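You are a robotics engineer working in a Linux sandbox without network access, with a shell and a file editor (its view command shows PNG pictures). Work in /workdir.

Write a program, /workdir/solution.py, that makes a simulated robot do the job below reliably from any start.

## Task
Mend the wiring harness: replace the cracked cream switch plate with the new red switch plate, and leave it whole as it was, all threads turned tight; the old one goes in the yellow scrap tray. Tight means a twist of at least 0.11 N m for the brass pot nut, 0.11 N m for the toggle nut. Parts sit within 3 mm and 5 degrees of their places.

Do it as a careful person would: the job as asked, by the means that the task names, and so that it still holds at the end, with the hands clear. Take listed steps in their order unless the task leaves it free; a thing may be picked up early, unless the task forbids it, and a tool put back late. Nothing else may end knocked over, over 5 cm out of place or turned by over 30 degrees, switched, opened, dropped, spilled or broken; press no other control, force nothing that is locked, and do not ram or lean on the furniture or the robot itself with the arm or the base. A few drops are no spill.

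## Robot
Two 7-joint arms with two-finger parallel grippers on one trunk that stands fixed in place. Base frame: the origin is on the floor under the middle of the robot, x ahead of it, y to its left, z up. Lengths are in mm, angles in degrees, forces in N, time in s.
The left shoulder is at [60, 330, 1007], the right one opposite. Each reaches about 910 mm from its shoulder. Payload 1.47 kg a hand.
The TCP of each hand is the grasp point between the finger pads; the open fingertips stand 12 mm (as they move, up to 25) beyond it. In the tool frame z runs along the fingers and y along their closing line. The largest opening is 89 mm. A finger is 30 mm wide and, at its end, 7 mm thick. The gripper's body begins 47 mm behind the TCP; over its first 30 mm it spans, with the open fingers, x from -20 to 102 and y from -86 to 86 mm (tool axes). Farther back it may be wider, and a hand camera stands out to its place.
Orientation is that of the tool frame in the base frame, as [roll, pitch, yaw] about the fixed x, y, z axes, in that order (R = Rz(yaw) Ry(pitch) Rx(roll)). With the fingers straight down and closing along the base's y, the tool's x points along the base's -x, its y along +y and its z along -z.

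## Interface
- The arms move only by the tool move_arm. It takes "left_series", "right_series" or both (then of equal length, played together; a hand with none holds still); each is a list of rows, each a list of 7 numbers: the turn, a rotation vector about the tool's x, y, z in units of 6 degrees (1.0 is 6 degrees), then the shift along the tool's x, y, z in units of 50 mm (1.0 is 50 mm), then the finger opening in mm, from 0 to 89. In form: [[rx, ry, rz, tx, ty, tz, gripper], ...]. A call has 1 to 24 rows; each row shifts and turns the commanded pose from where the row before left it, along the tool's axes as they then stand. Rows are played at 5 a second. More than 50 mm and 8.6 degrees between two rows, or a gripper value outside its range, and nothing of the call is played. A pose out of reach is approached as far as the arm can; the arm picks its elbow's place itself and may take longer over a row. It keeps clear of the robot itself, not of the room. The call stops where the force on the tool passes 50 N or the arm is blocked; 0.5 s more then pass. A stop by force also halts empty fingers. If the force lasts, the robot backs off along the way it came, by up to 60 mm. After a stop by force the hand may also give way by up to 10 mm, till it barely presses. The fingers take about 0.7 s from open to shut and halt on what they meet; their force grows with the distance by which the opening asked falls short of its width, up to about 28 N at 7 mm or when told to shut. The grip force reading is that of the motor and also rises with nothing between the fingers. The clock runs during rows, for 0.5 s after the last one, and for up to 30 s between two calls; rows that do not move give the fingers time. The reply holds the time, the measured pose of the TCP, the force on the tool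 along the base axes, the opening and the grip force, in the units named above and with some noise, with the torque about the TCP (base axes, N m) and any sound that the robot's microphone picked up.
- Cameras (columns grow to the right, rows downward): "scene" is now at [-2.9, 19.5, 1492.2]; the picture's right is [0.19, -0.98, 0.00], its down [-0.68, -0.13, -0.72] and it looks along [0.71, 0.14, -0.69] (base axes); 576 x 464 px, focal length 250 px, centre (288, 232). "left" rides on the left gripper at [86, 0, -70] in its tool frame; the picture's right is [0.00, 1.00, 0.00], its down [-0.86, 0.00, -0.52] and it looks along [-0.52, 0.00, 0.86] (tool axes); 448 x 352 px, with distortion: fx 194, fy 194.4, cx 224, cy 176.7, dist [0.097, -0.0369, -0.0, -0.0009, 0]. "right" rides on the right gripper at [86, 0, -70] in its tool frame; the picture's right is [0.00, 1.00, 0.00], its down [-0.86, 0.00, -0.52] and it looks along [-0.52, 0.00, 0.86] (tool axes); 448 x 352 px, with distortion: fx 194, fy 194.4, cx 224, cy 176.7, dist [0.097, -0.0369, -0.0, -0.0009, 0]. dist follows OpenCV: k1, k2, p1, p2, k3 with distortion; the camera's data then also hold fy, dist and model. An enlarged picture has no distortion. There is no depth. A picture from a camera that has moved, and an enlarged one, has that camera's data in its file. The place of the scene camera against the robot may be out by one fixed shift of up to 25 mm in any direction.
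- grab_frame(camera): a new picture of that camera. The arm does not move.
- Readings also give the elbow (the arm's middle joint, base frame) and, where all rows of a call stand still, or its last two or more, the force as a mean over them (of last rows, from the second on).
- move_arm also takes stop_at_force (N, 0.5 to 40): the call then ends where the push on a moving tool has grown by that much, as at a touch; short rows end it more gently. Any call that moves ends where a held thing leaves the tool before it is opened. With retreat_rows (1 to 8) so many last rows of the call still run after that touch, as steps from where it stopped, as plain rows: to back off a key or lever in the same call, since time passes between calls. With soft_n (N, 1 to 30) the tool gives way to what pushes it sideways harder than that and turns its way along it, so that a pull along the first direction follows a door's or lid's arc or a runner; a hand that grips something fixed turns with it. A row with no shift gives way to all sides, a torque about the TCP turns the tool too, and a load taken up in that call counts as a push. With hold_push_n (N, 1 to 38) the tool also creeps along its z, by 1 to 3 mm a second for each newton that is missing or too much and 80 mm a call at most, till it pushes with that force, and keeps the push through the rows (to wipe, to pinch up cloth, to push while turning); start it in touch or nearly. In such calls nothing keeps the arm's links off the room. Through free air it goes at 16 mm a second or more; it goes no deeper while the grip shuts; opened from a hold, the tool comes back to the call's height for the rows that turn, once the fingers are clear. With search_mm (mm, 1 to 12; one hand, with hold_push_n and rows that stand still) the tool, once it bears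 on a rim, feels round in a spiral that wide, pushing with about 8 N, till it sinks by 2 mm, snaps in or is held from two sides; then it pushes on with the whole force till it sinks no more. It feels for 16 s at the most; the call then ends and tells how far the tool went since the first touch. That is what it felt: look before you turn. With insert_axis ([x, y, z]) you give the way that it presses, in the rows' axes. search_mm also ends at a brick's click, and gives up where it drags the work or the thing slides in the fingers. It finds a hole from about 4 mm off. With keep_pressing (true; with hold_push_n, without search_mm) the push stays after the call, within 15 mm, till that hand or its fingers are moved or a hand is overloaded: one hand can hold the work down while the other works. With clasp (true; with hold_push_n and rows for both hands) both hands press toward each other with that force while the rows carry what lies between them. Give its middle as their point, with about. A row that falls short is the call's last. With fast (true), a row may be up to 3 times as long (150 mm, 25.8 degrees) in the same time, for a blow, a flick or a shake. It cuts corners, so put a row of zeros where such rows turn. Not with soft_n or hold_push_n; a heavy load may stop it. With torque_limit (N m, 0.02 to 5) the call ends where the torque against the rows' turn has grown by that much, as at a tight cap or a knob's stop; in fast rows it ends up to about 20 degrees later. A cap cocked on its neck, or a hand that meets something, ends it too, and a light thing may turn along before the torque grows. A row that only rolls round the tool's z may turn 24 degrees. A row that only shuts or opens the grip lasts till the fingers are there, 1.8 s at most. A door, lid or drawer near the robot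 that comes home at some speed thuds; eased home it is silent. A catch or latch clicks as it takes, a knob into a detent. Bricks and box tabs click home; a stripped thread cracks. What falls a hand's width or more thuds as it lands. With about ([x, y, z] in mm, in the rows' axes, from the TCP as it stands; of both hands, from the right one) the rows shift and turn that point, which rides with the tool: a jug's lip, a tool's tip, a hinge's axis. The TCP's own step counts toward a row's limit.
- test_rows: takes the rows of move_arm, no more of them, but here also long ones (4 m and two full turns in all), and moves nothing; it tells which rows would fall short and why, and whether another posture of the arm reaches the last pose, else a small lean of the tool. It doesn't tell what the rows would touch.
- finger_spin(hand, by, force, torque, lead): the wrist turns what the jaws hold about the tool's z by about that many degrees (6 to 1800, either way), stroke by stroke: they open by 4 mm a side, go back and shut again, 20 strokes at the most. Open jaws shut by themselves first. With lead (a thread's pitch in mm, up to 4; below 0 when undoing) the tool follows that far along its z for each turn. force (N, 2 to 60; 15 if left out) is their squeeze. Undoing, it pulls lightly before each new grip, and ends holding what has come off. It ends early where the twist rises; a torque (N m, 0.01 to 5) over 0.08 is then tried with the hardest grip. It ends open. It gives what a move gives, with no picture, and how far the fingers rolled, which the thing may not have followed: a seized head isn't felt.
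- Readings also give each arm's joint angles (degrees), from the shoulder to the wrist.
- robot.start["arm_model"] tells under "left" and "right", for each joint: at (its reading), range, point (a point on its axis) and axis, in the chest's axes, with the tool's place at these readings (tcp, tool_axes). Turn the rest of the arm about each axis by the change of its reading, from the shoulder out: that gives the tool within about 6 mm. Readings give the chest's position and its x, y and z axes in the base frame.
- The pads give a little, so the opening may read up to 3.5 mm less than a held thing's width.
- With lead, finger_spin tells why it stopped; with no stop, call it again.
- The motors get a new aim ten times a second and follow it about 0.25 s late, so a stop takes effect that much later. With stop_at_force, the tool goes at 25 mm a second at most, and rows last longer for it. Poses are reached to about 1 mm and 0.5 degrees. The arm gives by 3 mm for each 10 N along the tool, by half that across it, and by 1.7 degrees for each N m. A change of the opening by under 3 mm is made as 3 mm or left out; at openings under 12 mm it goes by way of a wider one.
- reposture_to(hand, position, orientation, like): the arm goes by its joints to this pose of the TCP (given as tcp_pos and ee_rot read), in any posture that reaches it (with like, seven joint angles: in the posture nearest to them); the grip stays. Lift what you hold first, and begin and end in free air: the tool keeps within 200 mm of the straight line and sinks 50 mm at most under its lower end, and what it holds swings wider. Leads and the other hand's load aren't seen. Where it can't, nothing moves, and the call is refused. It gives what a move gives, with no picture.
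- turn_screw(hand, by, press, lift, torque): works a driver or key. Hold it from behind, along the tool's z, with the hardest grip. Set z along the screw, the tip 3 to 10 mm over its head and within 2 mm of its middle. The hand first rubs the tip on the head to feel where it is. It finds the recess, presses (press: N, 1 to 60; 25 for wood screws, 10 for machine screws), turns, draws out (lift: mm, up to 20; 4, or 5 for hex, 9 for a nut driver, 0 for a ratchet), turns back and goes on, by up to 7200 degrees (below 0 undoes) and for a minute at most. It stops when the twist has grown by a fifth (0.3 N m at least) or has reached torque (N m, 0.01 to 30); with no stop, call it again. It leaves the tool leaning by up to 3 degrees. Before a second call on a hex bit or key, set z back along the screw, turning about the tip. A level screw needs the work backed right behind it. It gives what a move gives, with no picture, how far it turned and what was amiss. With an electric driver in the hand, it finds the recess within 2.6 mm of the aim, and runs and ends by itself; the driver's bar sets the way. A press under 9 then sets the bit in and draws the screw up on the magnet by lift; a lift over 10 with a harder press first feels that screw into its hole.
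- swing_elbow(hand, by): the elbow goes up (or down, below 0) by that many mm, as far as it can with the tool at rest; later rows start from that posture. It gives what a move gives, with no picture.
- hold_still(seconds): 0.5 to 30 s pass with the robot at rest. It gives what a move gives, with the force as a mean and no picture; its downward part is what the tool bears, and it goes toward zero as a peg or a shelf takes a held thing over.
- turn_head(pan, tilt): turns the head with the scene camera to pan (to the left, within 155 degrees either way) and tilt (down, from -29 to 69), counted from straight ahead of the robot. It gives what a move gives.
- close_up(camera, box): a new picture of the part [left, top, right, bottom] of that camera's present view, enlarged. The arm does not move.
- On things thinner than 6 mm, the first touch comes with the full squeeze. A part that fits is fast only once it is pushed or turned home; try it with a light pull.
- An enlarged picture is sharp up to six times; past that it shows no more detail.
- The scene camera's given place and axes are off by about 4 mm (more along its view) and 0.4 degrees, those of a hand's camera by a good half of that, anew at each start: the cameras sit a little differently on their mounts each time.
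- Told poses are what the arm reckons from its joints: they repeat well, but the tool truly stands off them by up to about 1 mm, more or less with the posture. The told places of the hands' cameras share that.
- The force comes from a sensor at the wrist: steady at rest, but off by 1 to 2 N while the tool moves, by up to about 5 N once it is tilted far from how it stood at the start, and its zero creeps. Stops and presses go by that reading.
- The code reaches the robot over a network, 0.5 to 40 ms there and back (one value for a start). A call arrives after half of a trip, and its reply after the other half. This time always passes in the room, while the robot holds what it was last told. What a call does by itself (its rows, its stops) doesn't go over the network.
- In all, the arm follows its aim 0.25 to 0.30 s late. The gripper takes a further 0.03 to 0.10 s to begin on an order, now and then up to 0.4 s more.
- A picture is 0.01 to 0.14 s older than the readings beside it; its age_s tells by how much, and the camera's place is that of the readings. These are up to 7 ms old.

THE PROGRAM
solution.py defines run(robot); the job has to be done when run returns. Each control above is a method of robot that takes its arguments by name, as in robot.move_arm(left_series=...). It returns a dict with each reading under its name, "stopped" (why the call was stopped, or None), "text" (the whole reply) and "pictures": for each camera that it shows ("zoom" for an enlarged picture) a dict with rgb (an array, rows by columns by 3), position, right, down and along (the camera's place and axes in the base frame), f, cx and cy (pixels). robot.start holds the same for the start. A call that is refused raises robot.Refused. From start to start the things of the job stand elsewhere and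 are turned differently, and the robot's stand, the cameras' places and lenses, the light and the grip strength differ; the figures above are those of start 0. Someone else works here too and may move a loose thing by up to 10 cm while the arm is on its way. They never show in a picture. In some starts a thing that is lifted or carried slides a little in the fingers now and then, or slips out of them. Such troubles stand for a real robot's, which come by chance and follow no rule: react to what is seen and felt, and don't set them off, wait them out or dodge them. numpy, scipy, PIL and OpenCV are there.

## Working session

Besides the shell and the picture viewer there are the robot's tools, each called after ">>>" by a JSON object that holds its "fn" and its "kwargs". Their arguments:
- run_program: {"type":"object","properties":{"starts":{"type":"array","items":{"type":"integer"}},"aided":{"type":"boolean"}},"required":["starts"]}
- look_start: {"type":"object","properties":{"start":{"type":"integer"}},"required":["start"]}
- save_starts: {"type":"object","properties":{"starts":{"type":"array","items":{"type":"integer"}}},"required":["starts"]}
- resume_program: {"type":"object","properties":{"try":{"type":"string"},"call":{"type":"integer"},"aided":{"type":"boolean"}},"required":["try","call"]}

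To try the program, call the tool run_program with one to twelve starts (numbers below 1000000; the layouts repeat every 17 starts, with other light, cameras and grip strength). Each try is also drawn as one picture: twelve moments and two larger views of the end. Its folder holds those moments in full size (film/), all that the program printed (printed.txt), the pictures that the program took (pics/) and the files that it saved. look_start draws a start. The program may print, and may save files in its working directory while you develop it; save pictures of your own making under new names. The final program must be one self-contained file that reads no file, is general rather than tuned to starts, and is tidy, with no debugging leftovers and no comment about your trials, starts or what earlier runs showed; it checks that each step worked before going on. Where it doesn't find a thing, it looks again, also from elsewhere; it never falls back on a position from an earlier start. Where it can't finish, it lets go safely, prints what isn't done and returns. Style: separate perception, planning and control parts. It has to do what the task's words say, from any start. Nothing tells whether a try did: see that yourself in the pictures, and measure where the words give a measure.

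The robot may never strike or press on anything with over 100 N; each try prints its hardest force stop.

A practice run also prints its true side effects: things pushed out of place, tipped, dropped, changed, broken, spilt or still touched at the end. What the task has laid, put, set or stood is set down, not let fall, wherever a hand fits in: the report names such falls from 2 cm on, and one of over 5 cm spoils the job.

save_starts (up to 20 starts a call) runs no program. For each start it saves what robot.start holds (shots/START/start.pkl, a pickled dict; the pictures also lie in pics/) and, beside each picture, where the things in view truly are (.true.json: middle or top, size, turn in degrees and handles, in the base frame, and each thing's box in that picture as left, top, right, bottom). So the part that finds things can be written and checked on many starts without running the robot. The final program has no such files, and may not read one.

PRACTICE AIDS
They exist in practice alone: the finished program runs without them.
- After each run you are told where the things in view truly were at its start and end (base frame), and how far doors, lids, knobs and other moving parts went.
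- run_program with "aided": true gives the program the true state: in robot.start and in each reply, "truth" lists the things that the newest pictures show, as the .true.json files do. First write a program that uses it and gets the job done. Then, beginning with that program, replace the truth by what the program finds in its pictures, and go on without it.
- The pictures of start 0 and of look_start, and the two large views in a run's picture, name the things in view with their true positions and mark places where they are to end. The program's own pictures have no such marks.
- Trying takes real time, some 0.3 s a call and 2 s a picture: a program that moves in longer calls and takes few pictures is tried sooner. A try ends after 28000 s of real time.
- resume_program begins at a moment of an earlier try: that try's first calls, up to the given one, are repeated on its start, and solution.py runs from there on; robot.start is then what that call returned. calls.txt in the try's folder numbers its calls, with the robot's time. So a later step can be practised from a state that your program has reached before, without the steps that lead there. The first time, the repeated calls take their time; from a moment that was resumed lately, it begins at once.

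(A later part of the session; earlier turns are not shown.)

```bash
cd /workdir && cat src/42_job.py
```

```text
# ======================================================================================================
# Planning: the steps of the job
# ======================================================================================================

class Worker:
    """Moves the hand in use about the bench, looks at things with it, and keeps the layout up to date."""

    def __init__(self, robot):
        self.robot, self.layout = robot, Layout()
        self.hands = {side: Hand(robot, side) for side in SHOULDERS}
        self.hand = None
        self.load = self.grip = None        # the thing in the fingers, and its pose in the tool frame
        self.felt_height = None             # of the fitted plate
        self.scene_error = np.zeros(3)

    # --- moving ---

    def stand_by(self, hand):
        """Takes a hand out of the other's way and out of the head's view."""
        if hand.aim[2] < 1090.0:
            self.clear_height(hand)
            hand.travel(within_reach(hand.side, at(hand.aim, 1100.0), hand.aim_axes))
        hand.travel([280.0, SHOULDERS[hand.side][1] * 1.03, 1200.0], downward(HEADING[hand.side]))

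    def use(self, side):
        if self.hand is not self.hands[side]:
            if self.hand:
                self.stand_by(self.hand)
            self.hand = self.hands[side]
        if not self.hand.camera.calibrated:
            self.calibrate()

    def clear_height(self, hand):
        if hand.aim[2] < self.layout.hover - 1.0:
            hand.rise(min(hand.aim[2] + 30.0, self.layout.hover), step=10.0)
            hand.travel(within_reach(hand.side, at(hand.aim, self.layout.hover), hand.aim_axes, 3.0))

    def go(self, position, axes, opening=None, exact=False):
        """Goes up to a safe height, across, and carefully down to a pose."""
        hand = self.hand
        if np.linalg.norm((position - hand.aim)[:2]) > 25.0 or np.linalg.norm(turn_vector(axes.T @ hand.aim_axes)) > 15:
            self.clear_height(hand)
            above = at(position, max(position[2], self.layout.hover))
            hand.travel(within_reach(hand.side, above, axes, 3.0), axes, opening)
        if position[2] < min(hand.aim[2], self.layout.hover) - 3.0:
            if opening is not None and abs(opening - hand.aim_opening) > 1.0:
                hand.set_fingers(opening)
            if hand.move(position, axes, step=5.0, stop_at_force=5.0):
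                raise Fault("something is in the way")
        if exact or opening is not None and abs(opening - hand.aim_opening) > 1.0 or hand.misses(position, axes, 1.5, 1):
            hand.travel(position, axes, opening, exact=exact)

    def go_near(self, position, axes, opening=None):
        self.go(within_reach(self.hand.side, position, axes, 5.0), axes, opening)

    def tool_for(self, pose):
        """The tool's pose that brings the load to a pose."""
        return pose.carrying(self.grip.inverse())

    def let_go(self, extra=9.0):
        """Opens the fingers where the load is."""
        load, self.load = self.load, None
        load.pose = self.hand.pose.carrying(self.grip)
        self.hand.set_fingers(load.width + extra)

    # --- looking ---

    def look(self, points, at_load=False):
        """A picture from the hand in use. On request it also measures how the load lies in the fingers."""
        hand, load = self.hand, self.load
        if at_load:
            points = np.vstack([points, surroundings(load.shape, hand.pose.carrying(self.grip), 4.0)])
        view = hand.camera.look(hand.pose, hand.opening, points)
        if at_load:
            match = held_pose(view, load.shape, self.grip, isinstance(load, Part))
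            if match.quality < 0.5:
                raise Fault(f"the {load.name} is not seen in the fingers")
            self.grip = match.pose
        if load:
            view.hide(load.shape.placed(view.tool.carrying(self.grip)))
        return view

    def survey(self):
        """Maps the bench with the head's camera, from other angles too if a thing is not found."""
        layout = self.layout
        for hand in self.hands.values():
            self.stand_by(hand)
        for pan, tilt, box in ((0, 45, [144, 90, 504, 380]), (8, 40, [130, 100, 530, 422]), (-8, 50, [40, 20, 540, 423])):
            self.robot.turn_head(pan=pan, tilt=tilt)
            bench = BenchMap(View(self.robot.close_up(camera="scene", box=box)["pictures"]["zoom"]))
            found = {"holder": bench.holder(layout.holder_outline), "tray": bench.tray(), "new plate": bench.new_plate()}
            if all(found.values()):
                break
        return bench, {name: Pose(pose.pos - self.scene_error, pose.axes) for name, pose in found.items() if pose}

    def find_again(self, name, height):
        """Where the head's camera sees a thing that is no longer where it was."""
        found = self.survey()[1]
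        if name not in found:
            raise Fault(f"the {name} is not to be seen")
        return Pose(at(found[name].pos, self.layout.bench + height), found[name].axes)

    def get_bearings(self):
        """Finds everything roughly with the head, then the holder exactly with a hand."""
        layout = self.layout
        bench, found = self.survey()
        if len(found) < 3:
            raise Fault("the holder, the tray and the new plate are not all to be seen")
        layout.holder = found["holder"]
        self.use(layout.side_for(layout.holder.pos))
        self.scene_error = found["holder"].pos - layout.holder.pos
        layout.tray = Pose(at(found["tray"].pos - self.scene_error, layout.bench), found["tray"].axes)
        layout.new_plate.pose = Pose(found["new plate"].pos - self.scene_error, found["new plate"].axes)
        layout.spots, layout.room = bench.points.reshape(-1, 3) - self.scene_error, bench.room(found["holder"]).ravel()

    def view_holder(self, axes, reach):
        layout = self.layout
        self.go_near(layout.holder.pos + 86.0 * UP, axes, None if self.load else WIDE_OPEN)
        view = self.look(surroundings(BASE + PLATE, layout.holder, reach))
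        poses = [layout.holder.turned(yaw) for yaw in ((0,) if reach < 15 else (0, -4, 4))]
        leeway = [3, 3, 0 if self.hand.camera.calibrated else 6, 0, 0, 2]
        return view, find_oblong(view, layout.holder_outline, layout.posts_shape(), poses, reach, leeway)

    def find_holder(self):
        layout = self.layout
        for reach, afresh in ((12.0, False), (48.0, False), (48.0, True)):
            if afresh:
                layout.holder = self.find_again("holder", PLATE_HEIGHT)
            view, match = self.view_holder(layout.along_holder(self.hand.side), reach)
            if match.quality > 0.7:
                layout.holder = match.pose
                return view
        raise Fault("the holder is not to be seen")

    def calibrate(self):
        """Measures how the camera sits on the hand: sideways by a half turn over the holder, in height by a touch."""
        layout, hand = self.layout, self.hand
        self.find_holder()
        sightings = [self.view_holder(layout.along_holder(hand.side) @ yawed(roll), 14.0) for roll in (180.0, 0.0)]
        if min(match.quality for _, match in sightings) < 0.7:
            raise Fault("the holder is not seen well")
        layout.holder = hand.camera.calibrate([(view, match.pose) for view, match in sightings],
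                                              layout.holder_outline + layout.posts_shape())
        if self.felt_height is None:
            top = layout.seat(layout.knobs[1]) + KNOB.height * UP
            self.go(top + (tip_length(0.0) + 14.0) * UP, hand.aim_axes, 0.0)
            if not hand.descend(hand.aim[2] - 26.0, slow=26.0):
                raise Fault("the knob is not where it was seen")
            self.felt_height = hand.tip[2] - KNOB.seat - KNOB.height
            hand.rise(hand.aim[2] + 9.0)
        hand.camera.correct_height(layout.holder.pos[2], self.felt_height)
        layout.holder = Pose(at(layout.holder.pos, self.felt_height), layout.holder.axes)

    def sight_post(self, post, opening=None):
        """Looks at a post from close by, with the load if there is one, and corrects the holder's place."""
        layout = self.layout
        for again in (False, True):
            if again:
                self.find_holder()
            axes, mark = layout.along_holder(self.hand.side), layout.mark_of(post)
            self.go_near(at(layout.holder.place(post.frame.pos) - 10.0 * axes[:, 0], layout.hover), axes, opening)
            view = self.look(surroundings(mark, layout.holder, 9.0), at_load=bool(self.load))
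            match = search(view, mark, [layout.holder], 4.0, 0.6, [1, 1, 0, 0, 0, 0])
            if match.quality > 0.55:
                layout.holder = match.pose
                return
        raise Fault("the post is not to be seen")

    def sight_part(self, part):
        """Looks from close above whether a loose part lies where it is thought to, and corrects its place."""
        layout, position = self.layout, part.pose.pos
        self.use(layout.side_for(position, layout.seat(part)))
        near_holder = np.all(np.abs(layout.holder.local(position)[:2]) < [135.0, 90.0])
        axes = layout.way_round(self.hand.side, part, position).axes
        self.go_near(at(position, layout.hover if near_holder else position[2] + 60.0), axes, part.width + 10.0)
        view = self.look(surroundings(part.shape, part.pose, 14.0))
        match = search(view, part.kind.face, [Pose(position)], 12.0, 1.0, [2, 2, 2, 0, 0, 0])
        seen = match.quality > 0.68 and layout.may_lie_at(part, match.pose.pos)
        if seen:
            part.pose = match.pose
        return seen

    def find_part(self, part):
        """Finds a loose part: where it was last seen, or else in wider and wider rings round there."""
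        layout = self.layout
        if self.sight_part(part):
            return
        last = part.pose.pos
        tiles = sorted(itertools.product((0, -150, 150), (0, -130, 130, -260, 260)), key=np.linalg.norm)
        for tile, turned in [(tiles[0], turned) for turned in (0, 90, -90)] + [(tile, 0) for tile in tiles[1:]]:
            middle = at(last[:2] + tile, layout.bench + 4.0)
            self.use(layout.side_for(middle))
            axes = downward(HEADING[self.hand.side] + turned)
            self.go_near(at(middle - 55.0 * axes[:, 0], layout.hover + 25.0), axes, WIDE_OPEN)
            view = self.look(surroundings(part.shape, Pose(middle), 85.0))
            levels = [Pose(middle + z * UP) for z in (0, 14, 44)]
            matches = candidates(view, part.kind.face, levels, 90.0, 1.5, [2, 2, 5, 0, 0, 0], most=24)
            for match in [match for match in matches if layout.may_lie_at(part, match.pose.pos)][:2]:
                part.pose = match.pose
                if match.quality > 0.6 and self.sight_part(part):
                    return
        part.pose = Pose(last)
        raise Fault(f"the {part.name} is not to be found")

    def find_plate(self, plate):
        """Finds a loose plate where it was last seen, or round there, or else with the head."""
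        layout = self.layout
        for reach, spread, afresh in ((14.0, 4, False), (110.0, 40, False), (30.0, 8, True)):
            if afresh and plate is layout.new_plate:
                plate.pose = self.find_again("new plate", REST_HEIGHT)
            side = self.hand.side
            axes = downward(HEADING[side] + wrap(plate.pose.yaw - HEADING[side], 180.0))
            self.go_near(at(plate.pose.pos, layout.hover + (10.0 if reach < 50 else 60.0)), axes, WIDE_OPEN)
            view = self.look(surroundings(PLATE, plate.pose, reach))
            level = Pose(plate.pose.pos, yawed(plate.pose.yaw))
            poses = [level.turned(yaw) for yaw in range(-spread, spread + 1, 4)]
            match = find_oblong(view, PLATE, HOLES, poses, reach, [3, 3, 5, 0.5, 1, 2])
            if match.quality > 0.65:
                plate.pose = match.pose
                return
        raise Fault(f"the {plate.name} is not to be found")

    def find_tray(self, axes):
        layout = self.layout
        for reach, afresh in ((20.0, False), (20.0, True)):
            if afresh:
                layout.tray = self.find_again("tray", 0.0)
            self.go_near(at(layout.tray.pos, layout.hover + 15.0), axes)
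            view = self.look(surroundings(TRAY, layout.tray, reach), at_load=bool(self.load))
            match = search(view, TRAY, [layout.tray.turned(yaw) for yaw in (0, -3, 3)], reach, 2.0, [3, 3, 0, 0, 0, 2])
            if match.quality > 0.55:
                layout.tray = match.pose
                return view
        raise Fault("the tray is not to be seen")


class Job(Worker):
    """The steps of the job. Each can be begun again from wherever a fault has left things."""

    TRIES = 5

    def steps(self):
        layout = self.layout
        steps = [("find the things", self.get_bearings, ())]
        steps += [(f"take off a {part.name}", self.take_off, (part,)) for part in layout.parts]
        steps += [("lay the old plate in the tray", self.scrap_old_plate, ())]
        steps += [("fit the new plate", self.fit_new_plate, ())]
        steps += [(f"put back a {part.name}", self.put_back, (part,))
                  for part in layout.washers + layout.nuts + layout.knobs]
        return steps

    def run(self):
        steps = self.steps()
        while steps and self.attempt(*steps[0]):
            steps.pop(0)
        self.attempt("withdraw", self.withdraw, ())
        print("Not done: " + "; ".join(name for name, _, _ in steps) if steps else "Done.")

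    def attempt(self, name, step, arguments):
        for count in range(self.TRIES):
            try:
                if count:
                    self.regroup()
                step(*arguments)
                return True
            except Fault as fault:
                print(f"{name}: {fault}")
                if isinstance(fault, Slipped) and self.load:
                    lost = self.hand.pose.carrying(self.grip)
                    self.load.pose, self.load = Pose(at(lost.pos, self.layout.bench), yawed(lost.yaw)), None
        return False

    def regroup(self):
        """After a fault: frees the fingers unless they carry something, and goes up."""
        hand = self.hand
        if hand:
            if not self.load:
                hand.set_fingers(hand.opening + 8.0)
            self.clear_height(hand)

    def withdraw(self):
        if self.hand:
            self.regroup()
            if self.load:
                try:
                    self.set_aside()
                except Fault:
                    self.hand.descend(self.layout.bench)
                    self.let_go()
            self.stand_by(self.hand)

    # --- small parts ---

    def take_hold(self, part, underside):
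        """Notes that the fingers have a part, which they have centred between them, and lifts it clear."""
        tool = self.hand.pose
        part.fitted, part.blocked, self.load = False, [], part
        self.grip = Pose(tool.place(tool.local(underside) * [1, 0, 1]), yawed(heading_of(tool.axes))).seen_from(tool)
        self.hand.lift(min(self.hand.aim[2] + 30.0, self.layout.hover), force=8.0)

    def pick(self, part, underside, way):
        """Takes a part that lies flat, with the fingertips just over what it lies on."""
        hand = self.hand
        self.go(at(way.pos, hand.aim[2]), way.axes, part.width + 10.0, exact=True)
        level = underside[2] + tip_length(hand.opening)
        if hand.descend(level - 3.5):
            if hand.pos[2] > level + 2.8:
                part.blocked.append(way)
                raise Fault(f"the fingers do not get down round the {part.name}")
            underside = at(underside, hand.tip[2])
            hand.rise(hand.aim[2] + 0.9)
        hand.grip(part.width)
        self.take_hold(part, underside)

    def pick_loose(self, part):
        self.find_part(part)
        self.pick(part, part.pose.pos, self.layout.way_round(self.hand.side, part, part.pose.pos))

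    def grip_knob(self, knob):
        hand, seat = self.hand, self.layout.seat(knob)
        hand.travel(at(seat, hand.aim[2]), exact=True)
        if hand.rise(seat[2] + 2.0 + tip_length(knob.width), step=4.0, stop_at_force=4.0):
            raise Fault("the fingers do not get down round the knob")
        hand.grip(knob.width)

    def pull_knob(self, knob):
        self.grip_knob(knob)
        self.hand.rise(self.hand.aim[2] + 6.0, step=3.0)
        self.take_hold(knob, self.layout.seat(knob) + 6.0 * UP)

    def take_off(self, part):
        layout = self.layout
        if part.fitted:
            self.use(layout.side_for(layout.seat(part)))
            self.sight_post(part.post, part.width + 10.0)
            if part.kind is KNOB:
                self.pull_knob(part)
            elif part.kind is WASHER:
                self.pick(part, layout.seat(part), Pose(layout.seat(part), self.hand.aim_axes))
            else:
                NutDriver(self.hand, part.kind, layout.seat(part), -1).undo()
                self.take_hold(part, layout.thread_start(part))
        elif self.load is not part:
            self.pick_loose(part)
        self.set_aside()
        if not self.sight_part(part):
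            raise Fault(f"the {part.name} does not lie where it was put")

    def set_aside(self):
        """Sets the load down on a free spot of the bench."""
        layout, hand, load = self.layout, self.hand, self.load
        spot = layout.free_spot(hand.side, load)
        axes = layout.way_round(hand.side, load, spot, offsets=[0.0]).axes
        level = spot[2] + max(self.grip.pos[2], tip_length(load.width))
        self.go(at(spot, level + 25.0), axes)
        if not hand.descend(level - 4.0, slow=10.0) or hand.pos[2] > level + 7.0:
            layout.rule_out(spot, 15.0)
            raise Fault("the bench is not bare there")
        hand.rise(hand.aim[2] + 0.4)
        self.let_go()
        load.pose = Pose(at(load.pose.pos, layout.bench))
        hand.rise(hand.aim[2] + 30.0, step=10.0)

    def lower_onto_post(self, target, entry, slack):
        """Lowers the load over its post to the target pose, feeling for the way where it stops on the entry's rim."""
        hand, tool = self.hand, self.tool_for(target)
        hand.travel(at(tool.pos, hand.aim[2]), tool.axes, exact=True)
        hand.descend(tool.pos[2] - 2.5, slow=entry + 5.0)
        if slack < hand.pos[2] - tool.pos[2] < entry + 3.0:
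            hand.feel_into_place(3.0)
        if hand.pos[2] - tool.pos[2] > slack:
            raise Fault(f"the {self.load.name} does not go onto its post")

    def put_back(self, part):
        layout = self.layout
        if not part.fitted:
            if self.load is not part:
                self.pick_loose(part)
            if layout.margin(self.hand.side, layout.seat(part)) < 3.0:
                self.set_aside()
                self.pick_loose(part)
            self.sight_post(part.post)
            heading = yawed(heading_of(self.hand.aim_axes))
            if part.kind is KNOB:
                self.lower_onto_post(Pose(layout.seat(part), heading), part.post.top - KNOB.seat, 5.0)
            elif part.kind is WASHER:
                self.lower_onto_post(Pose(layout.seat(part), heading), part.post.thread_top, 4.5)
            else:
                self.lower_onto_post(Pose(layout.thread_start(part), heading), 0.0, 3.0)
            self.let_go()
            part.fitted = True
        else:
            self.use(layout.side_for(layout.seat(part)))
            self.sight_post(part.post, part.width + 10.0)
        if part.kind is KNOB:
            self.press_knob(part)
        elif part.kind.pitch:
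            driver = NutDriver(self.hand, part.kind, layout.seat(part), 1)
            driver.start()
            print(f"{part.name}: tight with {driver.run_down():.2f} N m")
        self.clear_height(self.hand)

    def press_knob(self, knob):
        """Presses a knob home with the shut fingertips."""
        hand, top = self.hand, self.layout.seat(knob) + KNOB.height * UP
        self.clear_height(hand)
        self.go(at(top, self.layout.hover + 3.0), self.layout.along_holder(hand.side), exact=True)
        hand.set_fingers(0.0)
        level = top[2] + tip_length(0.0)
        if not hand.descend(level - 4.0, slow=14.0):
            knob.fitted = False
            raise Fault("the knob is not on its shaft")
        for force in (19.0, 24.0, 30.0):
            hand.rise(level - 12.0, step=0.7, stop_at_force=force)
            sounds = hand.sounds
            hand.set_pose(at(top, level + 4.0), hand.aim_axes)
            if "snap" in sounds + hand.sounds:
                return
        hand.rise(level + 8.0)
        hand.set_fingers(knob.width + 10.0)
        self.grip_knob(knob)
        if not hand.resists_pull():
            raise Fault("the knob does not snap home")
        hand.set_fingers(knob.width + 10.0)

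    # --- plates ---

    def pick_plate(self, plate, targets):
        """Takes a plate by its long edges, in a way that also reaches one of the target poses."""
        layout = self.layout
        if plate.fitted:
            self.find_holder()
            plate.pose = layout.holder
        else:
            self.find_plate(plate)
        side, grip = choose_plate_grip(plate.pose, targets, layout.hover, self.hand.side)
        self.use(side)
        hand, tool = self.hand, plate.pose.carrying(grip.inverse())
        self.go(tool.pos + 25.0 * UP, tool.axes, PLATE_WIDTH + 10.0)
        view = self.look(surroundings(PLATE, plate.pose, 6.0))
        match = search(view, PLATE + (layout.posts_shape() if plate.fitted else HOLES), [plate.pose], 6.0, 1.0,
                       [2, 2, 1, 0.2, 0.3, 1])
        if match.quality < 0.55:
            raise Fault(f"the {plate.name} is no longer where it was")
        plate.pose = match.pose
        tool = plate.pose.carrying(grip.inverse())
        hand.travel(at(tool.pos, hand.aim[2]), tool.axes, exact=True)
        if hand.descend(tool.pos[2], slow=9.0):
            if hand.pos[2] > tool.pos[2] + 6.0:
                raise Fault(f"the fingers do not get down round the {plate.name}")
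            hand.rise(hand.aim[2] + 0.9)
        hand.grip(PLATE_WIDTH)
        grip = plate.pose.seen_from(hand.pose)
        hand.lift(hand.aim[2] + 12.0, force=8.0)
        plate.fitted, self.load, self.grip = False, plate, grip
        hand.lift(layout.hover + 10.0, force=8.0)

    def scrap_old_plate(self):
        layout, plate = self.layout, self.layout.old_plate
        places = lambda: [layout.tray.raised(TRAY_FLOOR + PLATE_THICKNESS).turned(end) for end in (0, 180)]
        if self.load is not plate:
            self.pick_plate(plate, places())
        hand = self.hand
        best_tool = lambda: max(map(self.tool_for, places()), key=lambda tool: ease_of(hand.side, tool, layout.hover))
        self.find_tray(best_tool().axes)
        tool = best_tool()
        self.go(tool.pos + 40.0 * UP, tool.axes)
        if not hand.descend(tool.pos[2] - 3.0, slow=14.0) or hand.pos[2] > tool.pos[2] + 13.0:
            raise Fault("the old plate does not get down into the tray")
        hand.rise(hand.aim[2] + 0.4)
        self.let_go(8.0)
        plate.pose = Pose(at(plate.pose.pos, layout.bench + TRAY_FLOOR + PLATE_THICKNESS), plate.pose.axes)
        self.clear_height(hand)
        self.find_plate(plate)
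        ends = layout.tray.local(plate.pose.place(PLATE.corners))
        if np.any(np.abs(ends).max(axis=0) > [104.0, 42.0, 16.0]):
            raise Fault("the old plate does not lie in the tray")

    def fit_new_plate(self):
        layout, plate = self.layout, self.layout.new_plate
        if self.load is not plate:
            self.pick_plate(plate, [layout.holder])
        hand = self.hand
        for again in (False, True):
            if again:
                self.find_holder()
            tool = self.tool_for(layout.holder)
            aside = layout.holder.axes[:, 1] * np.sign(layout.holder.axes[:, 1] @ (SHOULDERS[hand.side] - tool.pos))
            self.go_near(at(tool.pos + 38.0 * aside, layout.hover + 10.0), tool.axes)
            view = self.look(surroundings(BASE + PLATE, layout.holder, 4.0), at_load=True)
            match = search(view, BASE + layout.posts_shape(), [layout.holder], 5.0, 1.0, [1, 1, 0.5, 0, 0, 0.5])
            if match.quality > 0.55:
                break
        else:
            raise Fault("the holder is not seen beside the new plate")
        layout.holder = Pose(at(match.pose.pos, layout.holder.pos[2]), match.pose.axes)
        self.lower_onto_post(match.pose, MIDDLE_POT.thread_top + PLATE_THICKNESS, 3.0)
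        self.let_go(8.0)
        self.clear_height(hand)
        self.find_plate(plate)
        corners = layout.holder.local(plate.pose.place(PLATE.corners))
        if np.any(np.abs(corners).max(axis=0) > np.abs(PLATE.corners).max(axis=0) + 2.5):
            raise Fault("the new plate does not lie flat on the holder")
        plate.fitted = True


def run(robot):
    Job(robot).run()
```

```bash
cd /workdir && cat src/20_perc.py src/22_things.py src/24_cams.py
```

```text
# ======================================================================================================
# Perception: matching shapes to the edges in a picture
# ======================================================================================================

def circle(radius, z, x=0.0, corners=48):
    angle = np.linspace(0.0, 2 * math.pi, corners, endpoint=False)
    return np.stack([x + radius * np.cos(angle), radius * np.sin(angle), np.full(corners, float(z))], axis=1)


def rounded_rectangle(length, width, radius, z):
    points = circle(radius, z) @ yawed(3.75).T
    points[:, :2] += np.sign(points[:, :2]) * [length / 2 - radius, width / 2 - radius]
    return points


def spaced(loop, spacing):
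    """Evenly spaced points along a closed line, and its directions there."""
    sides = np.roll(loop, -1, axis=0) - loop
    ends = np.cumsum(np.linalg.norm(sides, axis=1))
    marks = np.linspace(0.0, ends[-1], max(16, int(ends[-1] / spacing)), endpoint=False)
    side = np.searchsorted(ends, marks, side="right")
    return loop[side] + sides[side] - unit(sides[side]) * (ends[side] - marks)[:, None], unit(sides[side])


@dataclass
class Shape:
    """Convex bodies and sharp rims, as (points, is a body). A body hides what is listed before it."""
    layers: list = field(default_factory=list)

    def __add__(self, other):
        return Shape(self.layers + other.layers)

    def placed(self, pose):
        return Shape([(pose.place(points), solid) for points, solid in self.layers])

    @property
    def bodies(self):
        return [points for points, solid in self.layers if solid]

    @property
    def corners(self):
        return np.vstack([points for points, _ in self.layers])

    def gaps(self, points):
        """About how far each point lies outside the bodies."""
        planes = [ConvexHull(body).equations for body in self.bodies]
        return np.min([(points @ plane[:, :3].T + plane[:, 3]).max(axis=-1) for plane in planes], axis=0)

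    def contour(self, eye, spacing):
        """Points along the edges that are seen from the eye, with their directions."""
        along = unit(self.corners.mean(axis=0) - eye)
        across = np.linalg.svd(along[None])[2][1:]
        flatten = lambda points: 1000 * (points - eye) @ across.T / ((points - eye) @ along)[:, None]
        points, directions = np.zeros((0, 3)), np.zeros((0, 3))
        for loop, solid in self.layers:
            if solid:
                loop = loop[cv2.convexHull(flatten(loop).astype(np.float32), returnPoints=False)[:, 0]]
                planes = ConvexHull(flatten(loop)).equations
                seen = (flatten(points) @ planes[:, :2].T + planes[:, 2]).max(axis=1) > 2.0
                points, directions = points[seen], directions[seen]
            points, directions = map(np.vstack, zip((points, directions), spaced(loop, spacing)))
        return points, directions


def slab(length, width, radius, bottom, top):
    return Shape([(np.vstack([rounded_rectangle(length, width, radius, z) for z in (bottom, top)]), True)])


def lathed(*profile):
    """A round body, from the (radius, height) corners of its profile."""
    return Shape([(np.vstack([circle(radius, z) for radius, z in profile]), True)])


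def rim(points):
    return Shape([(points, False)])


class View:
    """A picture with the place of its camera."""

    def __init__(self, picture):
        self.rgb = np.asarray(picture["rgb"], np.float32)
        self.eye = Pose(np.array(picture["position"], float),
                        np.array([picture[name] for name in ("right", "down", "along")], float).T)
        self.focal, self.centre = picture["f"], np.array([picture["cx"], picture["cy"]], float) - 0.5
        self.size = np.array(self.rgb.shape[1::-1])
        self.free = np.pad(np.ones(self.size[::-1] - 4, np.uint8), 2)
        self.fields = {}

    def project(self, points):
        local = self.eye.local(points)
        return self.centre + self.focal * local[..., :2] / np.maximum(local[..., 2:], 1.0)

    def pixel_size(self, point):
        return max(self.eye.local(point)[2], 20.0) / self.focal

    def hide(self, shape):
        """Leaves out of all matching what lies behind a shape."""
        for body in shape.bodies:
            cv2.fillConvexPoly(self.free, cv2.convexHull(self.project(body).round().astype(np.int32)), 0)

    def shows(self, pixels):
        index = np.clip(np.round(pixels), 0, self.size - 1).astype(int)
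        return self.free[index[..., 1], index[..., 0]] > 0

    @staticmethod
    def sample(image, pixels):
        pixels = pixels.astype(np.float32)
        return cv2.remap(image, pixels[..., 0], pixels[..., 1], cv2.INTER_LINEAR)

    def edge_lines(self, shape, pose, spacing):
        """The shape's contour points in its own frame, their pixels and the normals there."""
        points, directions = shape.contour(pose.local(self.eye.pos), spacing * self.pixel_size(pose.pos))
        pixels = self.project(pose.place(points))
        along = unit(self.project(pose.place(points + 0.1 * directions)) - pixels + 1e-9)
        return points, pixels, along[:, ::-1] * [1.0, -1.0]

    def edge_field(self, blur):
        """The direction of the edges as a doubled angle, of length near one on any clear edge, however faint."""
        if blur not in self.fields:
            smooth = cv2.GaussianBlur(self.rgb, None, blur)
            dx, dy = cv2.Sobel(smooth, -1, 1, 0), cv2.Sobel(smooth, -1, 0, 1)
            xx, yy, xy = (dx * dx).sum(axis=2), (dy * dy).sum(axis=2), (dx * dy).sum(axis=2)
            texture = 6.0 * np.percentile(xx + yy, 35) + 30.0
            self.fields[blur] = np.dstack([xx - yy, 2 * xy]) * (self.free / (xx + yy + texture))[..., None]
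        return self.fields[blur]

    def agreement(self, pixels, normals, blur=1.0):
        """How well the edges run along contours, up to one. The last but one axis runs along a contour."""
        doubled = np.stack([normals[:, 0] ** 2 - normals[:, 1] ** 2, 2 * normals[:, 0] * normals[:, 1]], axis=-1)
        shown = np.maximum(self.shows(pixels).sum(axis=-1), 0.4 * len(normals))
        return (self.sample(self.edge_field(blur), pixels) * doubled).sum(axis=(-1, -2)) / shown

    def nearest_edges(self, pixels, normals, reach):
        """How far along each normal the nearest clear edge lies; NaN where there is none."""
        steps = np.arange(-reach - 1.0, reach + 1.01, 0.5)
        lines = pixels[:, None] + steps[:, None] * normals[:, None]
        aside = normals[:, None, ::-1] * [1.0, -1.0]
        smooth = cv2.GaussianBlur(self.rgb, None, 0.7)
        colours = sum(self.sample(smooth, lines + k * aside) for k in (-1.5, 0.0, 1.5)) / 3
        slope = np.linalg.norm(colours[:, 2:] - colours[:, :-2], axis=2)
        before, here, after = slope[:, :-2], slope[:, 1:-1], slope[:, 2:]
        peaks = (here >= before) & (here > after) & (here > 1.5 + 0.02 * colours.mean(axis=(1, 2))[:, None])
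        offsets = steps[2:-2] + 0.25 * (before - after) / np.minimum(before - 2 * here + after, -1e-6)
        merit = np.where(peaks, np.sqrt(here) * np.exp(-(steps[2:-2] / reach) ** 2), 0.0)
        best = merit.argmax(axis=1)
        return np.where(peaks.any(axis=1) & self.shows(pixels), offsets[np.arange(len(best)), best], np.nan)


@dataclass
class Match:
    pose: Pose
    quality: float


def rate(view, shape, pose):
    _, pixels, normals = view.edge_lines(shape, pose, 3.0)
    return Match(pose, float(view.agreement(pixels[None], normals)[0]))


def ranked(matches):
    return sorted(matches, key=lambda match: -match.quality)


def scan(view, shape, poses, reach, step):
    """Slides a shape in its own plane round each of the poses, and returns the places where it matches well."""
    ticks = step * np.arange(-round(reach / step), round(reach / step) + 1)
    shifts = np.array([[x, y, 0.0] for x in ticks for y in ticks])
    matches = []
    for pose in poses:
        points, _, normals = view.edge_lines(shape, pose, 4.0)
        blur = round(max(0.8, 0.4 * step / view.pixel_size(pose.pos)) * 2) / 2
        moved = shifts @ pose.axes.T
        agreement = view.agreement(view.project(pose.place(points) + moved[:, None]), normals, blur)
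        peaks = np.flatnonzero(agreement == ndimage.maximum_filter(agreement.reshape(len(ticks), -1), 5).ravel())
        matches += ranked(Match(Pose(pose.pos + moved[k], pose.axes), float(agreement[k])) for k in peaks)[:3]
    return ranked(matches)


def align(views, shape, poses, leeway, reach=5.0):
    """Finds the change that lays a shape's contours on the edges in several pictures.

    poses(change) gives the shape's pose for each view; leeway tells how large each part of the change may be.
    """
    leeway = np.asarray(leeway, float)
    change, ones = np.zeros(len(leeway)), np.eye(len(leeway))
    for width in (reach, reach, 0.6 * reach + 0.8, 2.5, 2.0, 2.0):
        varied = [poses((change + 0.01 * one) * leeway) for one in ones]
        offsets, slopes = [], []
        for k, (view, pose) in enumerate(zip(views, poses(change * leeway))):
            points, pixels, normals = view.edge_lines(shape, pose, 3.0)
            offsets.append(view.nearest_edges(pixels, normals, width))
            slopes.append(np.stack([((view.project(other[k].place(points)) - pixels) * normals).sum(axis=1) / 0.01
                                    for other in varied], axis=1))
        found = np.isfinite(np.concatenate(offsets))
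        offsets, slopes = np.concatenate(offsets)[found], np.vstack(slopes)[found]
        step = np.zeros(len(leeway))
        for scale in np.geomspace(0.6 * width, 0.25 * width, 5):
            weights = 0.5 / (1 + ((offsets - slopes @ step) / scale) ** 2) ** 2
            step = np.linalg.solve(slopes.T @ (weights[:, None] * slopes) + ones, slopes.T @ (weights * offsets) - change)
        change += step
    return change * leeway


def fit(view, shape, pose, leeway, reach=5.0):
    """Corrects a pose that may be off by the leeway along and about its own axes."""
    return rate(view, shape, pose.nudged(align([view], shape, lambda change: [pose.nudged(change)], leeway, reach)))


def candidates(view, shape, poses, reach, step, leeway, most=6):
    """The best few matches within reach of any of the poses."""
    count = math.ceil(reach / (12 * step))
    ticks = (2 * np.arange(count) + 1 - count) * reach / count
    tiles = [pose.nudged([x, y, 0, 0, 0, 0]) for pose in poses for x in ticks for y in ticks]
    rough = scan(view, shape, tiles, reach / count, step)[:most]
    pixels = float(np.clip(1.5 * step / view.pixel_size(poses[0].pos), 4.0, 10.0))
    return ranked(fit(view, shape, match.pose, leeway, pixels) for match in rough
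                  if match.quality >= rough[0].quality - 0.25)


def search(view, shape, poses, reach, step, leeway):
    return candidates(view, shape, poses, reach, step, leeway)[0]


# ======================================================================================================
# Perception: the things of the job
# ======================================================================================================

BENCH_HEIGHT = 900.0        # the first guess; the hands measure it


@dataclass(eq=False)
class Kind:
    """A kind of small round part. Its frame lies in the middle of its underside."""
    name: str
    body: Shape
    face: Shape             # the sharp rims of its top, which show better than its mirroring sides
    width: float
    height: float
    seat: float             # of its underside over the plate
    pitch: float = 0.0      # of its thread

    @property
    def shape(self):
        return self.body + self.face


def ring(name, width, height, radii, sunk, seat, pitch=0.0):
    """A bevelled ring, from the radii of its bore, its top and its side."""
    bore, top, side = radii
    body = lathed((top, 0.0), (side, 0.5), (side, height - 0.5), (top, height))
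    return Kind(name, body, rim(circle(top, height)) + rim(circle(bore, height - sunk)), width, height, seat, pitch)


WASHER = ring("washer", 26.0, 4.0, (5.41, 12.42, 12.9), sunk=0.0, seat=0.0)
POT_NUT = ring("brass pot nut", 17.0, 5.0, (4.64, 8.04, 8.3), sunk=0.5, seat=4.0, pitch=0.8)
TOGGLE_NUT = ring("toggle nut", 20.2, 6.0, (5.89, 9.55, 9.8), sunk=0.5, seat=0.0, pitch=1.0)
KNOB = Kind("knob", lathed((9.3, 0.0), (9.3, 14.6), (8.0, 16.3)), rim(circle(8.0, 16.3)), 19.0, 18.0, seat=11.0)

# The holder's frame lies in the middle of the plate's top, with x toward the toggle switch.
PLATE_LENGTH, PLATE_WIDTH, PLATE_THICKNESS, PLATE_HEIGHT = 170.0, 38.0, 2.0, 44.0
PLATE = slab(PLATE_LENGTH, PLATE_WIDTH, 19.0, -PLATE_THICKNESS, 0.0)
BASE = slab(200.0, 84.0, 5.0, -PLATE_HEIGHT, -36.0)
SHAFT = lathed((3.0, 9.0), (3.0, 20.9)) + lathed((3.0, 20.9), (2.3, 22.0)) + rim(circle(2.3, 22.0))
LEVER = lathed((2.6, 13.5), (4.0, 22.8), (2.5, 26.0))
TRAY_FLOOR, REST_HEIGHT = 4.0, 17.0
TRAY = slab(208.0, 84.0, 8.0, 0.0, 24.0) + rim(rounded_rectangle(202.0, 78.0, 6.0, 24.0))


@dataclass(eq=False)
class Post:
    """A threaded bushing on the holder, with the shaft or lever that stands out of it."""
    x: float
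    radius: float
    thread_top: float
    stem: Shape
    top: float

    @property
    def frame(self):
        return Pose(np.array([self.x, 0.0, 0.0]))

    def shape(self, kinds):
        """How the post looks with these kinds of parts on it, in the holder's frame."""
        shape, covered = Shape(), 0.0
        for kind in sorted(kinds, key=lambda kind: kind.seat):
            shape += kind.shape.placed(Pose(kind.seat * UP))
            covered = kind.seat + kind.height
        if covered < self.thread_top:
            shape += lathed((self.radius, covered), (self.radius, self.thread_top - 0.2))
        return (shape + self.stem if covered < self.top else shape).placed(self.frame)


END_POT, MIDDLE_POT = Post(-54.0, 4.75, 9.0, SHAFT, 22.0), Post(0.0, 4.75, 9.0, SHAFT, 22.0)
TOGGLE = Post(56.0, 5.85, 6.0, LEVER, 26.0)
POSTS = (END_POT, MIDDLE_POT, TOGGLE)
HOLES = sum((rim(circle(post.radius + 0.5, 0.0, post.x)) for post in POSTS), Shape())
TRAY_RIM = spaced(rounded_rectangle(205.0, 81.0, 7.0, 24.0), 4.0)[0]
HOLDER_OUTLINES = [spaced(rounded_rectangle(*size), 4.0)[0] for size in (
    (200.0, 84.0, 5.0, -36.0), (150.0, 30.0, 1.0, -30.0), (PLATE_LENGTH, PLATE_WIDTH, 19.0, 0.0))]


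def gripper_shape(opening):
    """The fingers with their links and the gripper's body, in the tool frame."""
    box = lambda xs, ys, zs: np.array(list(itertools.product(xs, ys, zs)), float)
    tip, inner = tip_length(opening), opening / 2
    layers = [(box((-20, 50), (-86, 86), (-47, -48)), True)]
    for side in (np.array([1, 1, 1]), np.array([1, -1, 1])):
        end = box((-15.5, 15.5), (inner - 0.6, inner + 8), (tip + 0.5, tip - 25))
        link = np.vstack([box((-15.5, 15.5), (inner, inner + 22), (tip - 20,)), box((-20, 20), (inner, 70), (-47,))])
        layers += [(end * side, True), (link * side, True)]
    return Shape(layers)


# ======================================================================================================
# Perception: the cameras
# ======================================================================================================

class BenchMap:
    """A picture of the head's camera laid out on the bench, with its colours counted from the bench's grey."""

    CELL = 3.0

    def __init__(self, view):
        self.view = view
        xs, ys = np.arange(280.0, 960.0, self.CELL), np.arange(-600.0, 600.0, self.CELL)
        self.points = np.dstack([*np.meshgrid(xs, ys, indexing="ij"), np.full((len(xs), len(ys)), BENCH_HEIGHT + 5)])
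        pixels = view.project(self.points)
        self.seen = view.shows(pixels)
        red, green, blue = np.moveaxis(np.log(view.sample(cv2.GaussianBlur(view.rgb, None, 0.7), pixels) + 4), 2, 0)
        colours = np.dstack([red - green, blue - green, green])
        dark = colours[self.seen & (green <= np.median(green[self.seen]))]
        grey = np.median(dark, axis=0)
        for _ in range(8):
            grey = np.average(dark, axis=0, weights=np.exp(-(((dark - grey) / [0.1, 0.1, 0.3]) ** 2).sum(axis=1)))
        self.red, self.blue, self.light = np.moveaxis(colours - grey, 2, 0)

    def patches(self, mask, length, width, height):
        """The best few poses of oblongs of this size in a mask, at a height over the bench."""
        ticks = self.CELL * np.arange(-45, 46)
        cells = np.dstack([*np.meshgrid(ticks, ticks, indexing="ij"), np.zeros((91, 91))])
        yaws, scores = np.arange(0.0, 180.0, 6.0), []
        for yaw in yaws:
            outside = (np.abs(cells @ yawed(yaw))[..., :2] - [length / 2, width / 2]).max(axis=2)
            inside, band = outside < 0, (outside > 5) & (outside < 20)
            kernel = inside / inside.sum() - band / band.sum()
            scores.append(cv2.filter2D((mask & self.seen).astype(np.float32), -1, kernel, borderType=cv2.BORDER_CONSTANT))
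        score, yaw = np.max(scores, axis=0), yaws[np.argmax(scores, axis=0)]
        poses, eye = [], self.view.eye.pos
        while len(poses) < 4 and score.max() > 0.12:
            cell = np.unravel_index(score.argmax(), score.shape)
            ray = self.points[cell] - eye
            poses.append(Pose(eye + ray * (BENCH_HEIGHT + height - eye[2]) / ray[2], yawed(yaw[cell])))
            score[np.linalg.norm(self.points - self.points[cell], axis=2) < length / 2] = 0.0
        return poses

    def find(self, shape, poses):
        turned = [pose.turned(yaw) for pose in poses for yaw in (-3, 3)]
        match = turned and search(self.view, shape, turned, 18.0, 2.0, [4, 4, 8, 0, 0, 3])
        return match.pose if match and match.quality > 0.5 else None

    def holder(self, shape):
        blue = (self.red < -0.11) & (self.blue > 0.03) & (self.light > 0.1)
        return self.find(shape, [pose.raised(36.0) for pose in self.patches(blue, 200.0, 84.0, 8.0)])

    def new_plate(self):
        red = (self.red > 0.55) & (self.blue > -0.35)
        return self.find(PLATE, self.patches(red, PLATE_LENGTH - 6, PLATE_WIDTH - 4, REST_HEIGHT)[:1])

    def tray(self):
        yellow = (self.blue < -0.6) & (np.abs(self.red) < 0.45) & (self.light > 0.6)
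        return self.find(TRAY, [pose.raised(-12.0) for pose in self.patches(yellow, 208.0, 84.0, 12.0)[:1]])

    def room(self, holder):
        """For each point, how far the bare bench round the holder reaches from it."""
        plain = self.seen & (np.hypot(self.red, self.blue) < 0.15) & (np.abs(self.light) < 0.45)
        areas, _ = ndimage.label(ndimage.binary_opening(plain))
        near = np.abs(holder.local(self.points)[..., :2] / [115.0, 57.0]).max(axis=2) < 1
        bare = np.isin(areas, areas[near & (areas > 0)])
        return self.CELL * ndimage.distance_transform_edt(np.pad(bare, 1))[1:-1, 1:-1]


class HandCamera:
    """Takes enlarged pictures with a hand's camera, and corrects them for how it sits on its mount."""

    def __init__(self, robot, side, tool):
        self.robot, self.side = robot, side
        self.frame = View(robot.grab_frame(camera=side)["pictures"][side])
        self.told_mount = self.mount = self.frame.eye.seen_from(tool)
        self.calibrated = False

    def look(self, tool, opening, points):
        """A picture that just holds the points, with the gripper left out."""
        self.frame.eye = tool.carrying(self.mount)
        size, pixels = self.frame.size, self.frame.project(points)
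        low, high = np.clip(pixels.min(axis=0) - 4, 0, size), np.clip(pixels.max(axis=0) + 4, 0, size)
        half = size / 2 * np.clip(((high - low) / size).max(), 1 / 6, 1.0)
        middle = np.clip((low + high) / 2, half, size - half)
        box = [float(v) for v in np.clip(np.concatenate([middle - half, middle + half]), 0, np.tile(size, 2))]
        view = View(self.robot.close_up(camera=self.side, box=box)["pictures"]["zoom"])
        view.tool = view.eye.carrying(self.told_mount.inverse())
        view.eye = view.tool.carrying(self.mount)
        view.hide(gripper_shape(opening).placed(view.tool))
        return view

    def calibrate(self, sightings, shape):
        """From pictures of a level thing taken half a turn apart: corrects the mount and gives the thing's pose."""
        views = [view for view, _ in sightings]
        level = Pose(np.mean([pose.pos for _, pose in sightings], axis=0), yawed(sightings[0][1].yaw))
        shift = Pose(np.mean([(pose.pos - level.pos) @ view.tool.axes for view, pose in sightings], axis=0) * [1, 1, 0])

        def unknowns(change):
            return level.nudged([*change[:3], 0, 0, change[3]]), shift.nudged([*change[4:6], 0, *change[6:], 0])

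        def poses(change):
            thing, error = unknowns(change)
            return [view.tool.carrying(error).carrying(thing.seen_from(view.tool)) for view in views]

        thing, error = unknowns(align(views, shape, poses, [3, 3, 3, 1, 3, 3, 0.2, 0.2], 4.0))
        self.mount, self.calibrated = self.mount.seen_from(error), True
        return thing

    def correct_height(self, seen, felt):
        self.mount = Pose(self.mount.pos + (seen - felt) * UP, self.mount.axes)


def surroundings(shape, pose, margin):
    """Points round a thing, for a picture with a margin."""
    corners = pose.place(shape.corners[::4])
    return np.vstack([corners + [x, y, 0.0] for x in (-margin, margin) for y in (-margin, margin)])


def find_oblong(view, outline, details, poses, reach, leeway):
    """Finds a thing by its outline, and tells by its details which way round it lies."""
    match = search(view, outline, poses, reach, 1.0 if reach < 15 else 2.0, leeway)
    end = max((0, 180), key=lambda end: fit(view, details, match.pose.turned(end), [0.3, 0.3, 0.3, 0, 0, 0.1]).quality)
    pose = fit(view, outline + details, match.pose.turned(end), leeway, 3.0).pose
    return rate(view, outline, pose)


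def held_pose(view, shape, expected, is_round):
    """Where a thing lies in the fingers, in the tool frame. It can have slid and turned between the pads."""
    start = view.tool.carrying(expected)
    starts = [start.nudged([0, 0, z, 0, tilt, 0]) for z in (0, -3, 3) for tilt in (0, -12, 12, -24, 24)]
    leeway = [2, 0.7, 2, 2, 6, 0.0 if is_round else 0.7]
    match = ranked([search(view, shape, starts, 8.0, 0.7, leeway), fit(view, shape, start, leeway, 8.0)])[0]
    rise = (match.pose.pos - start.pos)[2]
    if is_round and abs(rise) < 1.5:        # a picture tells depth less well than the grip did
        ray = match.pose.pos - view.eye.pos
        match = fit(view, shape, Pose(match.pose.pos - ray * rise / ray[2], match.pose.axes), [1, 1, 0.1, 1, 1, 0])
    return Match(match.pose.seen_from(view.tool), match.quality)
```

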